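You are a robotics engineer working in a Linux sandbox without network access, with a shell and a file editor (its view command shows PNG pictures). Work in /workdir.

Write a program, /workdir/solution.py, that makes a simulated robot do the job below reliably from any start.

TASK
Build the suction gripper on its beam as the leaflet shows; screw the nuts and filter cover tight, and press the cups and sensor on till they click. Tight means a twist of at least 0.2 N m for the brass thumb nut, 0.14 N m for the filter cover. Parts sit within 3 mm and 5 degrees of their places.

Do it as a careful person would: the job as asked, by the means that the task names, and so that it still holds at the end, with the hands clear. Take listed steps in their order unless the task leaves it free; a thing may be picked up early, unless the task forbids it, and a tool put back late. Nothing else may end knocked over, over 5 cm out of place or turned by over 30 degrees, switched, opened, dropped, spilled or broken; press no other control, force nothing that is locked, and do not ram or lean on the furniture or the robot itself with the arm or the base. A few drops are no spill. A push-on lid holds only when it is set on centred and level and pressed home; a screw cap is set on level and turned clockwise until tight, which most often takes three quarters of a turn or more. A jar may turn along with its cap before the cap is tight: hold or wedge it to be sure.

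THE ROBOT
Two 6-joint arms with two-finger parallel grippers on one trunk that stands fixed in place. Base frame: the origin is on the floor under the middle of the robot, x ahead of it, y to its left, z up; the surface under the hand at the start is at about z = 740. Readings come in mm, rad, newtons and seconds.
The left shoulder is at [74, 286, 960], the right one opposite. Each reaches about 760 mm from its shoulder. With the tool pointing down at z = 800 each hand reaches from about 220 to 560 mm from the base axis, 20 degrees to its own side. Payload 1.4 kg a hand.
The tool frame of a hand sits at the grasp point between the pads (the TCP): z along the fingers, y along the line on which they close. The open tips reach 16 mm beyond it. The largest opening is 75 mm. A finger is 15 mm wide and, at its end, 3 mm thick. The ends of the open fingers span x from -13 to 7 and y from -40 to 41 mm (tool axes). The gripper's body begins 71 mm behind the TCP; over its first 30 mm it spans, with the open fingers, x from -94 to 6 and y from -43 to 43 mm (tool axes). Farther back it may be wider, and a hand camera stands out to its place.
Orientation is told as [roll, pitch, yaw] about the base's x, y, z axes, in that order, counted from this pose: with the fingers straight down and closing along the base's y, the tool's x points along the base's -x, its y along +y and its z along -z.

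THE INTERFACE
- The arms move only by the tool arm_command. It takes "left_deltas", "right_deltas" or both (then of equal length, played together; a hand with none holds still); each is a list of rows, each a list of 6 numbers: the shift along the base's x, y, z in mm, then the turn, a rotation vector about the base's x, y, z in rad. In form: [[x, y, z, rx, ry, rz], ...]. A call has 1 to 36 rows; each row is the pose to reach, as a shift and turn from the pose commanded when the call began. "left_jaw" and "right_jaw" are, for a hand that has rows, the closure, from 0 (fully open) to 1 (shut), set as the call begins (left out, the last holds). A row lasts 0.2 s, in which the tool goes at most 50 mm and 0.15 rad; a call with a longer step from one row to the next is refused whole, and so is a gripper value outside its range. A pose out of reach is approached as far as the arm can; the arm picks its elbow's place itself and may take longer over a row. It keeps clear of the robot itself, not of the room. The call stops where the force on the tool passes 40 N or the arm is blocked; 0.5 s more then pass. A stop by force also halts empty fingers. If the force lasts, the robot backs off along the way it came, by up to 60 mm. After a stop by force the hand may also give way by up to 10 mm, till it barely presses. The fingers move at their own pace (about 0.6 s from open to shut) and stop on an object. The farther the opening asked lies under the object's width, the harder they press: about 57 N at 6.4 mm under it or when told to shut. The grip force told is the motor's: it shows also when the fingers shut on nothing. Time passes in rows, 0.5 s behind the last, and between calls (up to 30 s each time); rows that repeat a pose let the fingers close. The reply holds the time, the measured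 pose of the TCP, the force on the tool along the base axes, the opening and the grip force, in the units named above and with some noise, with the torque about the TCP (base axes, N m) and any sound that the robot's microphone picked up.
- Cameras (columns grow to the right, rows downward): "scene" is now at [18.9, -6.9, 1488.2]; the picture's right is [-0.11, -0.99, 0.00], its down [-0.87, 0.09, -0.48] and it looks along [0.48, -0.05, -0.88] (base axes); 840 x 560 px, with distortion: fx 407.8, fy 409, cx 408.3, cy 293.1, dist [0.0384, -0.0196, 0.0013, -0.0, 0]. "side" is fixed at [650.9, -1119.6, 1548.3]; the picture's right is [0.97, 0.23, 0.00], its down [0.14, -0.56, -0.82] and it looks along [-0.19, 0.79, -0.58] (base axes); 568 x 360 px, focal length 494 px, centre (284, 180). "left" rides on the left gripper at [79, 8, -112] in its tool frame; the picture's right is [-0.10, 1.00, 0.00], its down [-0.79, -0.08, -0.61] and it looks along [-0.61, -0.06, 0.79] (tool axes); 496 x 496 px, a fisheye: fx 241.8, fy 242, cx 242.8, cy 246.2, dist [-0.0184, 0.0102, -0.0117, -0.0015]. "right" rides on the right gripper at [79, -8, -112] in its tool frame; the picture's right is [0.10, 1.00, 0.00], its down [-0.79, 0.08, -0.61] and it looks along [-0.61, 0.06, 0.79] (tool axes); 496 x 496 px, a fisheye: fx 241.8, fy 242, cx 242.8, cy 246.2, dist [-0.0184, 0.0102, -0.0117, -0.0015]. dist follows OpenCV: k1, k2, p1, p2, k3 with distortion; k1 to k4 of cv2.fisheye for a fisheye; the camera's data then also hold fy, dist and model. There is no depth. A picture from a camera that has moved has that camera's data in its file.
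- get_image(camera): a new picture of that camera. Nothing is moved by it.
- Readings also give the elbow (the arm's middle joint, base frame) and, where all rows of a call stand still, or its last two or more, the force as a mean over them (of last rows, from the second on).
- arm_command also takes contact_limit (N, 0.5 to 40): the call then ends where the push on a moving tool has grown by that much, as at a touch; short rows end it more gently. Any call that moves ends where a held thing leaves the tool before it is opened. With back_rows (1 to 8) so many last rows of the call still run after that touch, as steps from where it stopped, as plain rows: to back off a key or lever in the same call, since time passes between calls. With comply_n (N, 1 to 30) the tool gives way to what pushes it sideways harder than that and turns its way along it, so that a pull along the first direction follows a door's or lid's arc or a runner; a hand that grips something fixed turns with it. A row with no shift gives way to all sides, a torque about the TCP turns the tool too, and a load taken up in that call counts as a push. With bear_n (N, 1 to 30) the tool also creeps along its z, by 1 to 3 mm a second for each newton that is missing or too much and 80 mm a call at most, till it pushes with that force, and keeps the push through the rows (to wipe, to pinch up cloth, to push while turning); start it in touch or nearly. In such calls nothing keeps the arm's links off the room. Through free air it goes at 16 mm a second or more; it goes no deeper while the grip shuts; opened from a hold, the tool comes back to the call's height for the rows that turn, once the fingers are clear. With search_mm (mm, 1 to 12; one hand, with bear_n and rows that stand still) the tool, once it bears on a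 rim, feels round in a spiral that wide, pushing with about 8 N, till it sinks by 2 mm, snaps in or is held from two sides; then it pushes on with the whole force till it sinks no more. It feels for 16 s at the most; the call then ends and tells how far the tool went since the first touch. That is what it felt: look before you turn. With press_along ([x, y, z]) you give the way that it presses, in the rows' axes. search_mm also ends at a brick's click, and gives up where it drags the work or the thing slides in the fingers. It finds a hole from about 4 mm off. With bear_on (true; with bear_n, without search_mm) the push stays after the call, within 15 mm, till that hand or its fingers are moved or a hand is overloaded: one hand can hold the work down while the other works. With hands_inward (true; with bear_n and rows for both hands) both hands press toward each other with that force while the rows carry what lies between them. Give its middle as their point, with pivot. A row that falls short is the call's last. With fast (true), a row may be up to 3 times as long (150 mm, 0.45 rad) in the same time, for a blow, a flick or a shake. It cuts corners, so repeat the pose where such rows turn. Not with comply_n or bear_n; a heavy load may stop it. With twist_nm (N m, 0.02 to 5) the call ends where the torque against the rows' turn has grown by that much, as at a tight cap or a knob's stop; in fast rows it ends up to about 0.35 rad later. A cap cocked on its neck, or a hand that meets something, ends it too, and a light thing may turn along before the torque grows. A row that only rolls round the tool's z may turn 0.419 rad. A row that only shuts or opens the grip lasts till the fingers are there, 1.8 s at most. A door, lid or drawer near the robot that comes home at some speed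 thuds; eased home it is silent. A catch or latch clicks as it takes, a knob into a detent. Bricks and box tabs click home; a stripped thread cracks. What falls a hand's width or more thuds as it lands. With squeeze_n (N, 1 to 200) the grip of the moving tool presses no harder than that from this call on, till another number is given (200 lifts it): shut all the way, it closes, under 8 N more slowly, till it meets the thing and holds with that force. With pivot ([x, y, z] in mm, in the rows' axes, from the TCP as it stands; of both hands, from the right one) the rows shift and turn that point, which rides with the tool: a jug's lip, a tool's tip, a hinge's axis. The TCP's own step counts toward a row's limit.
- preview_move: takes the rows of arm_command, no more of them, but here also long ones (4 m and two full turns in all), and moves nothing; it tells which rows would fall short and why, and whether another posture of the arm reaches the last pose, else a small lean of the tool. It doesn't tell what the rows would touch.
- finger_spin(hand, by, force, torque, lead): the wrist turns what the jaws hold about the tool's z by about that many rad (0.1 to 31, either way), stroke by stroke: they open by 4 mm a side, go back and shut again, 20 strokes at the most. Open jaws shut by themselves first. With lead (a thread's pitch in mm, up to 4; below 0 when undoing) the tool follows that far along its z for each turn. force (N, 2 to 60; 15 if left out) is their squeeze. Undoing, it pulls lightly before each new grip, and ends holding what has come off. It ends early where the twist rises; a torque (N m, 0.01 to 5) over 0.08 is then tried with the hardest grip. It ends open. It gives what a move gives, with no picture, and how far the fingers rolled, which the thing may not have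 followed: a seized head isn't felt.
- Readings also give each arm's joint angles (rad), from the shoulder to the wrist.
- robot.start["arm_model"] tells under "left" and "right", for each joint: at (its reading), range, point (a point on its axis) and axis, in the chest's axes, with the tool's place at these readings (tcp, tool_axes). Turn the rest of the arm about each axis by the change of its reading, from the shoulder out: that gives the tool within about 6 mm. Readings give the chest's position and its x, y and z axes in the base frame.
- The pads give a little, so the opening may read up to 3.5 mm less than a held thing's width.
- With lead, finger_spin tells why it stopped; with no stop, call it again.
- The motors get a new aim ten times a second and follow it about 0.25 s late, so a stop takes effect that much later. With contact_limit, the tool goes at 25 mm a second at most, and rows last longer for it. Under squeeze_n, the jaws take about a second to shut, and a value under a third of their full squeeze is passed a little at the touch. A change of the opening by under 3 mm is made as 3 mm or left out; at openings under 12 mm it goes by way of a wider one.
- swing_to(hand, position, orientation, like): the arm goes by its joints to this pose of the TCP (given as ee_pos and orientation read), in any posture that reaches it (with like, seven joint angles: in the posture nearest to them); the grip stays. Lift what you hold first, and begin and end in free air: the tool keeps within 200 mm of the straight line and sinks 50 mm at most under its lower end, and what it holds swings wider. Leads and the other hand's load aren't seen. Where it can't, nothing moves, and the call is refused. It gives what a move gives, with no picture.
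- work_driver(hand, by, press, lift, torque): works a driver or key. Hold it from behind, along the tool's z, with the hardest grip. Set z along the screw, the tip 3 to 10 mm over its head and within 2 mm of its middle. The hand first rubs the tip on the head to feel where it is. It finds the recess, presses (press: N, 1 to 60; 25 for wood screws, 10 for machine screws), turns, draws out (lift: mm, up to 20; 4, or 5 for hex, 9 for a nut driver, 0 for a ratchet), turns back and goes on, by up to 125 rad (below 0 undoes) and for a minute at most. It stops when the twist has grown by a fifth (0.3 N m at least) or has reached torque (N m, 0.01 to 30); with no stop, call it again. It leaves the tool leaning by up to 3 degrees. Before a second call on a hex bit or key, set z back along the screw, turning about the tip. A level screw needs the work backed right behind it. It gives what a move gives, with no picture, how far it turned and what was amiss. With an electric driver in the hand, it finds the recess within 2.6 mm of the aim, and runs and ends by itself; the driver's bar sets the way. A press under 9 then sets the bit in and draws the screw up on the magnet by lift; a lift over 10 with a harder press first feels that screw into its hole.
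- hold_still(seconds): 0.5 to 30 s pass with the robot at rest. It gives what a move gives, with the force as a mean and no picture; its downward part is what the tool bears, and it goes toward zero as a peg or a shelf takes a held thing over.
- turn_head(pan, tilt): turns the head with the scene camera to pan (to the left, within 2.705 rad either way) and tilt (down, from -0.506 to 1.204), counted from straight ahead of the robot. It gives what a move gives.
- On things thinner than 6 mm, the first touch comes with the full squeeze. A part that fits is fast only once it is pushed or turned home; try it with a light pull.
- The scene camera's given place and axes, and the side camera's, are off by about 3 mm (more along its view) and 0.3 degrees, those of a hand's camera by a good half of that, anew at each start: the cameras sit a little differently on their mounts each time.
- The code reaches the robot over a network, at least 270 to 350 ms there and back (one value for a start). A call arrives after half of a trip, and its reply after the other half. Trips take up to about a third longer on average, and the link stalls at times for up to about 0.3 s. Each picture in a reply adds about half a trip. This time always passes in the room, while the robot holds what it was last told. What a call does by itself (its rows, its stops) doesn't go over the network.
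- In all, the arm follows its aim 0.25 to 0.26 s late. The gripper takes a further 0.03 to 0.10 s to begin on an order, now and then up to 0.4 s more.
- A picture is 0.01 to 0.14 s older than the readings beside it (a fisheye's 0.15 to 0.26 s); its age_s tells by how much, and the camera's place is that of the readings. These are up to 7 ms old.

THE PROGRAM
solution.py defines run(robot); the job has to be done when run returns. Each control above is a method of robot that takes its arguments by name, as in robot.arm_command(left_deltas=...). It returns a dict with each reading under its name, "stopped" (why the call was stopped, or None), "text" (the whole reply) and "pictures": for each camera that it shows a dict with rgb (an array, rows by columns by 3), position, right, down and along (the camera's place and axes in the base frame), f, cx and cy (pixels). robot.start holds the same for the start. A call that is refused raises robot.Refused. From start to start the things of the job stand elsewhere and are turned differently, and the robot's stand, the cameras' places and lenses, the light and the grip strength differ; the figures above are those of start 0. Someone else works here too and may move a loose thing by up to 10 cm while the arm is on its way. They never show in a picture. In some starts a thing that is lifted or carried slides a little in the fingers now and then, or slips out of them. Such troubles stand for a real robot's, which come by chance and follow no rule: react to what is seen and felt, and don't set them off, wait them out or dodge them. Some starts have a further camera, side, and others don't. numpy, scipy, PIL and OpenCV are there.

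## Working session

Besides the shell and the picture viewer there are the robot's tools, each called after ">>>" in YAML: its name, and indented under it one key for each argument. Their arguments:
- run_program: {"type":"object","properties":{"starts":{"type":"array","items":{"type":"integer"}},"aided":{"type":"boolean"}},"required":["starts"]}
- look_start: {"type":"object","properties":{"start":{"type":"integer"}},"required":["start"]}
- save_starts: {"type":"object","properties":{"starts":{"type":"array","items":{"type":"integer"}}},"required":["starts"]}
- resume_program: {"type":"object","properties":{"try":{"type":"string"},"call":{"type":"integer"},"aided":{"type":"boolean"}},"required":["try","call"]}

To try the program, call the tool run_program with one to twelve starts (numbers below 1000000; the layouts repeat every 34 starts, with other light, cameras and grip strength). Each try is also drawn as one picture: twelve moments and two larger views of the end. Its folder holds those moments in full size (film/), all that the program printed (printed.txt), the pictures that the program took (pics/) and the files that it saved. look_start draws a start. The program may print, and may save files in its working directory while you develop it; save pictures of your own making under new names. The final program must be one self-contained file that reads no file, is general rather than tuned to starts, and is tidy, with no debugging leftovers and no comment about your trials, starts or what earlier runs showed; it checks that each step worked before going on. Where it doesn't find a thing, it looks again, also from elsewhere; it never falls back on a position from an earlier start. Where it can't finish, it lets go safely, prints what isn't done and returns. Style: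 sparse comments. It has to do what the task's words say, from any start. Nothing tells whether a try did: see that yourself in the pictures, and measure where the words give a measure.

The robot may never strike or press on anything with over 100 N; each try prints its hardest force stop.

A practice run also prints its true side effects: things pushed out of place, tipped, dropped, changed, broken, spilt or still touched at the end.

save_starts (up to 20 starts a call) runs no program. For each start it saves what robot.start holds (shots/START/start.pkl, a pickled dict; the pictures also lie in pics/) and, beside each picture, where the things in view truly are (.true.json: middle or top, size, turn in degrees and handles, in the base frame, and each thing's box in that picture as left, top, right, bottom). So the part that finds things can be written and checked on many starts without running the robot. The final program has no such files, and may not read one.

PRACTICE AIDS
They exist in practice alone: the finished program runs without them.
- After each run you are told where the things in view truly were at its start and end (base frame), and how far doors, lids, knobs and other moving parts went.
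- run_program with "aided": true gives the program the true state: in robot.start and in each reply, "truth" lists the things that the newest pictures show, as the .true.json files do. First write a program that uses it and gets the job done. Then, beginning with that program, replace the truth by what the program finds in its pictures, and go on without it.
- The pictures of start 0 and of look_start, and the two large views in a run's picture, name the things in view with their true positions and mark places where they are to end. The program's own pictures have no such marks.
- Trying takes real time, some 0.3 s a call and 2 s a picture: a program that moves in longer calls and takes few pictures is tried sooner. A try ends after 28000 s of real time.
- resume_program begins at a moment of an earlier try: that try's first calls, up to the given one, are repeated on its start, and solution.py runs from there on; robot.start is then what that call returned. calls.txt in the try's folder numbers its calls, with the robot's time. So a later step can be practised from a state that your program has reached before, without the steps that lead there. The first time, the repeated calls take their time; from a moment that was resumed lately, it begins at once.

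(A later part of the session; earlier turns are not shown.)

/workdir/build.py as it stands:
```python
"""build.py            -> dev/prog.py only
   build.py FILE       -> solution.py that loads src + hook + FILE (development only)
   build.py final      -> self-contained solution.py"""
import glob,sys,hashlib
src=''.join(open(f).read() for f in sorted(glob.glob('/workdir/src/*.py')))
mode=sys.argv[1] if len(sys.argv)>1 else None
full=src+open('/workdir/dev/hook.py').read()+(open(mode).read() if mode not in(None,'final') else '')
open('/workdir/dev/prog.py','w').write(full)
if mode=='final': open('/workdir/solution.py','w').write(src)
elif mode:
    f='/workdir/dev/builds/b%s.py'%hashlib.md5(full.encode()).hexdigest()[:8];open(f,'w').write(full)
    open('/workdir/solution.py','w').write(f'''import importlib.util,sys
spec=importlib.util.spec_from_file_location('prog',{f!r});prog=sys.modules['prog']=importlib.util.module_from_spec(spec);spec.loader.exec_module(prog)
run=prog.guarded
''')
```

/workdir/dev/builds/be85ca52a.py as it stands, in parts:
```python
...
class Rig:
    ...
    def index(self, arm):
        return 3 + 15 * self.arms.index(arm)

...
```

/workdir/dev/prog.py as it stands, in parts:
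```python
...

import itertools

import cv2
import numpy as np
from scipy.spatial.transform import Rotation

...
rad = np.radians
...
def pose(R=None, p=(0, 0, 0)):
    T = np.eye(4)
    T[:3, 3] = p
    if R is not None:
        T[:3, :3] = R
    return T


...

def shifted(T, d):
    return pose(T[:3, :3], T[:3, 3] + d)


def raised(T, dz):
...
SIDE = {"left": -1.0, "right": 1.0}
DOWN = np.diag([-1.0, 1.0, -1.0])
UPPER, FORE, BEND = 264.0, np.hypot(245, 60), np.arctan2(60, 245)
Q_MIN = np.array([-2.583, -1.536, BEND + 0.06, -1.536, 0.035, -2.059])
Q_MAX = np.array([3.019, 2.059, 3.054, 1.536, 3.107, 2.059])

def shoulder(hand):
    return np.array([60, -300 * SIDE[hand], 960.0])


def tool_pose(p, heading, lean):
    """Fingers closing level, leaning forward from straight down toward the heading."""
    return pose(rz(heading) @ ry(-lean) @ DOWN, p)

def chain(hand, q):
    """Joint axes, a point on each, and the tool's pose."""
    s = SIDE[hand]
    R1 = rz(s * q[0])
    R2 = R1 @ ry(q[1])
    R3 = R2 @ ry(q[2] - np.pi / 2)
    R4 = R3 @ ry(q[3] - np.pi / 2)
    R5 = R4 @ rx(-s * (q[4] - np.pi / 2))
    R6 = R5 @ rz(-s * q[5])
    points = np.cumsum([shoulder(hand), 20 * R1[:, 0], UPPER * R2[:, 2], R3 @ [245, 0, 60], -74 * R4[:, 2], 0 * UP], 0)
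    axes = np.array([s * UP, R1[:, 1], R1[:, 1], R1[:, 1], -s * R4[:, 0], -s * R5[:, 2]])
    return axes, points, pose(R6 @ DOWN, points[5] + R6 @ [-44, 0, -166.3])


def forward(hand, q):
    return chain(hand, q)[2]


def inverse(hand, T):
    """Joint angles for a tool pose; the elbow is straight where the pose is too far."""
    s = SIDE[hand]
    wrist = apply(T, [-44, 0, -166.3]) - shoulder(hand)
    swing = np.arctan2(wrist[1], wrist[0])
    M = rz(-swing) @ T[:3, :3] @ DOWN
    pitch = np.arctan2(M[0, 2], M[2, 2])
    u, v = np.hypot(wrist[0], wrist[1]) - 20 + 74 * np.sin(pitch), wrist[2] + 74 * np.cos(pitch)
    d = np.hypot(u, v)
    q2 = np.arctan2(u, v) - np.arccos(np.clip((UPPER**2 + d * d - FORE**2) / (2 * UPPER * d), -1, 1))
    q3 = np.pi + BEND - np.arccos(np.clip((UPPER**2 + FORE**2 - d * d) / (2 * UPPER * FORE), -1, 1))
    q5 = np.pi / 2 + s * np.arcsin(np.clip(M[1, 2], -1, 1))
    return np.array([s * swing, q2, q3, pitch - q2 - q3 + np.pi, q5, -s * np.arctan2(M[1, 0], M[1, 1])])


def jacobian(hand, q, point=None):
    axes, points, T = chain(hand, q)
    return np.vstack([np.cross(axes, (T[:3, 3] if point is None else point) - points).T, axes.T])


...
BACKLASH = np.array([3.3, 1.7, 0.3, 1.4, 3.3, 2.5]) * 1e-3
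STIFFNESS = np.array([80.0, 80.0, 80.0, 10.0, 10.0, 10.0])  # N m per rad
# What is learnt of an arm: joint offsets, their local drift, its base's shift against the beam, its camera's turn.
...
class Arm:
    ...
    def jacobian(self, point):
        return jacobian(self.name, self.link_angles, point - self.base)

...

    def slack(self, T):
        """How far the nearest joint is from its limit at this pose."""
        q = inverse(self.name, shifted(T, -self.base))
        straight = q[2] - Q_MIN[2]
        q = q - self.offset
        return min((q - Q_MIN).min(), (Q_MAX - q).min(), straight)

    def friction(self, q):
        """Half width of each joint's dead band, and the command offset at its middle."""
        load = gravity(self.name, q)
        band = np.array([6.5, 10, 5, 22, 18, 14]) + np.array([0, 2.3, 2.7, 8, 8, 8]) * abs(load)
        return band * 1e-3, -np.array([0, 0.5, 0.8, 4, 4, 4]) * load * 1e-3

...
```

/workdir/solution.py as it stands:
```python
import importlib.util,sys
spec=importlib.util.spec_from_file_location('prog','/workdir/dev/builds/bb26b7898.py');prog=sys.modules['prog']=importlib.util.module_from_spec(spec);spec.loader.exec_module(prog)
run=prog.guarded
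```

```bash
cd /workdir; python3 - <<'E'
import re
p='src/00_geom.py';s=open(p).read()
a=s.index('def inverse(');b=s.index('def jacobian(')
s=s[:a]+'''def inverse(hand, T):
    """Joint angles for tool poses; the elbow is straight where a pose is too far."""
    s, R = SIDE[hand], T[..., :3, :3] @ DOWN
    x, y, z = np.moveaxis(T[..., :3, 3] + T[..., :3, :3] @ WRIST - shoulder(hand), -1, 0)
    swing = np.arctan2(y, x)
    cos, sin = np.cos(swing)[..., None], np.sin(swing)[..., None]
    ahead, aside = cos * R[..., 0, :] + sin * R[..., 1, :], cos * R[..., 1, :] - sin * R[..., 0, :]
    pitch = np.arctan2(ahead[..., 2], R[..., 2, 2])
    u, v = np.hypot(x, y) - 20 + 74 * np.sin(pitch), z + 74 * np.cos(pitch)
    d = np.hypot(u, v)
    q2 = np.arctan2(u, v) - np.arccos(np.clip((UPPER**2 + d * d - FORE**2) / (2 * UPPER * d), -1, 1))
    q3 = np.pi + BEND - np.arccos(np.clip((UPPER**2 + FORE**2 - d * d) / (2 * UPPER * FORE), -1, 1))
    q5 = np.pi / 2 + s * np.arcsin(np.clip(aside[..., 2], -1, 1))
    return np.stack([s * swing, q2, q3, pitch - q2 - q3 + np.pi, q5, -s * np.arctan2(aside[..., 0], aside[..., 1])], -1)


'''+s[b:]
s=s.replace('Q_MIN = np.array','WRIST = np.array([-44, 0, -166.3])  # tool axes\nQ_MIN = np.array')
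s=s.replace('points[5] + R6 @ [-44, 0, -166.3])','points[5] - R6 @ DOWN @ WRIST)')
s=s.replace('''def shifted(T, d):
    return pose(T[:3, :3], T[:3, 3] + d)''','''def shifted(T, d):
    T = T.copy()
    T[..., :3, 3] += d
    return T''')
s=s.replace('import itertools\n','import functools\nimport itertools\nfrom collections import namedtuple\n').replace('from scipy.spatial.transform','from scipy.optimize import linear_sum_assignment\nfrom scipy.spatial.transform')
s=s.replace('''def shoulder(hand):
    return np.array([60, -300 * SIDE[hand], 960.0])
''','''def shoulder(hand):
    return np.array([60, -300 * SIDE[hand], 960.0])


def bearing(v):
    return np.arctan2(v[1], v[0])
''')
open(p,'w').write(s)
p='src/30_arm.py';s=open(p).read()
a=s.index('    def slack(');b=s.index('    def friction(')
s=s[:a]+'''    def slack(self, T):
        """How far the nearest joint is from its limit at these poses."""
        q = inverse(self.name, shifted(T, -self.base))
        limits = np.minimum(q - self.offset - Q_MIN, Q_MAX - q + self.offset).min(-1)
        return np.minimum(limits, np.minimum(q[..., 2] - Q_MIN[2], 2.5 * (INWARD - q[..., 0])))

'''+s[b:]
s=s.replace('STIFFNESS = np.array','INWARD = rad(70)                                            # the trunk stops the first joint soon after\nSTIFFNESS = np.array')
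open(p,'w').write(s)
E
python3 build.py; python3 - <<'E'
import sys;sys.path.insert(0,'/workdir/dev')
from prog import *
import importlib.util
r=np.random.default_rng(0)
for h in SIDE:
    for k in range(3):
        q=np.array([.3,.3,1.5,.3,1.5,.2])+r.normal(0,.3,6);T=forward(h,q);print(abs(inverse(h,T)-q).max(),abs(inverse(h,np.array([[T,T]]))-q).max())
print(forward('left',np.array([0.763, 0.272, 1.515, 1.332, 1.588, 0.747]))[:3,3])
E
```

```text
4.440892098500626e-16 4.440892098500626e-16
8.881784197001252e-16 8.881784197001252e-16
9.43689570931383e-16 9.43689570931383e-16
6.661338147750939e-16 6.661338147750939e-16
4.440892098500626e-16 4.440892098500626e-16
4.440892098500626e-16 4.440892098500626e-16
[269.9   61.9  978.88]
```

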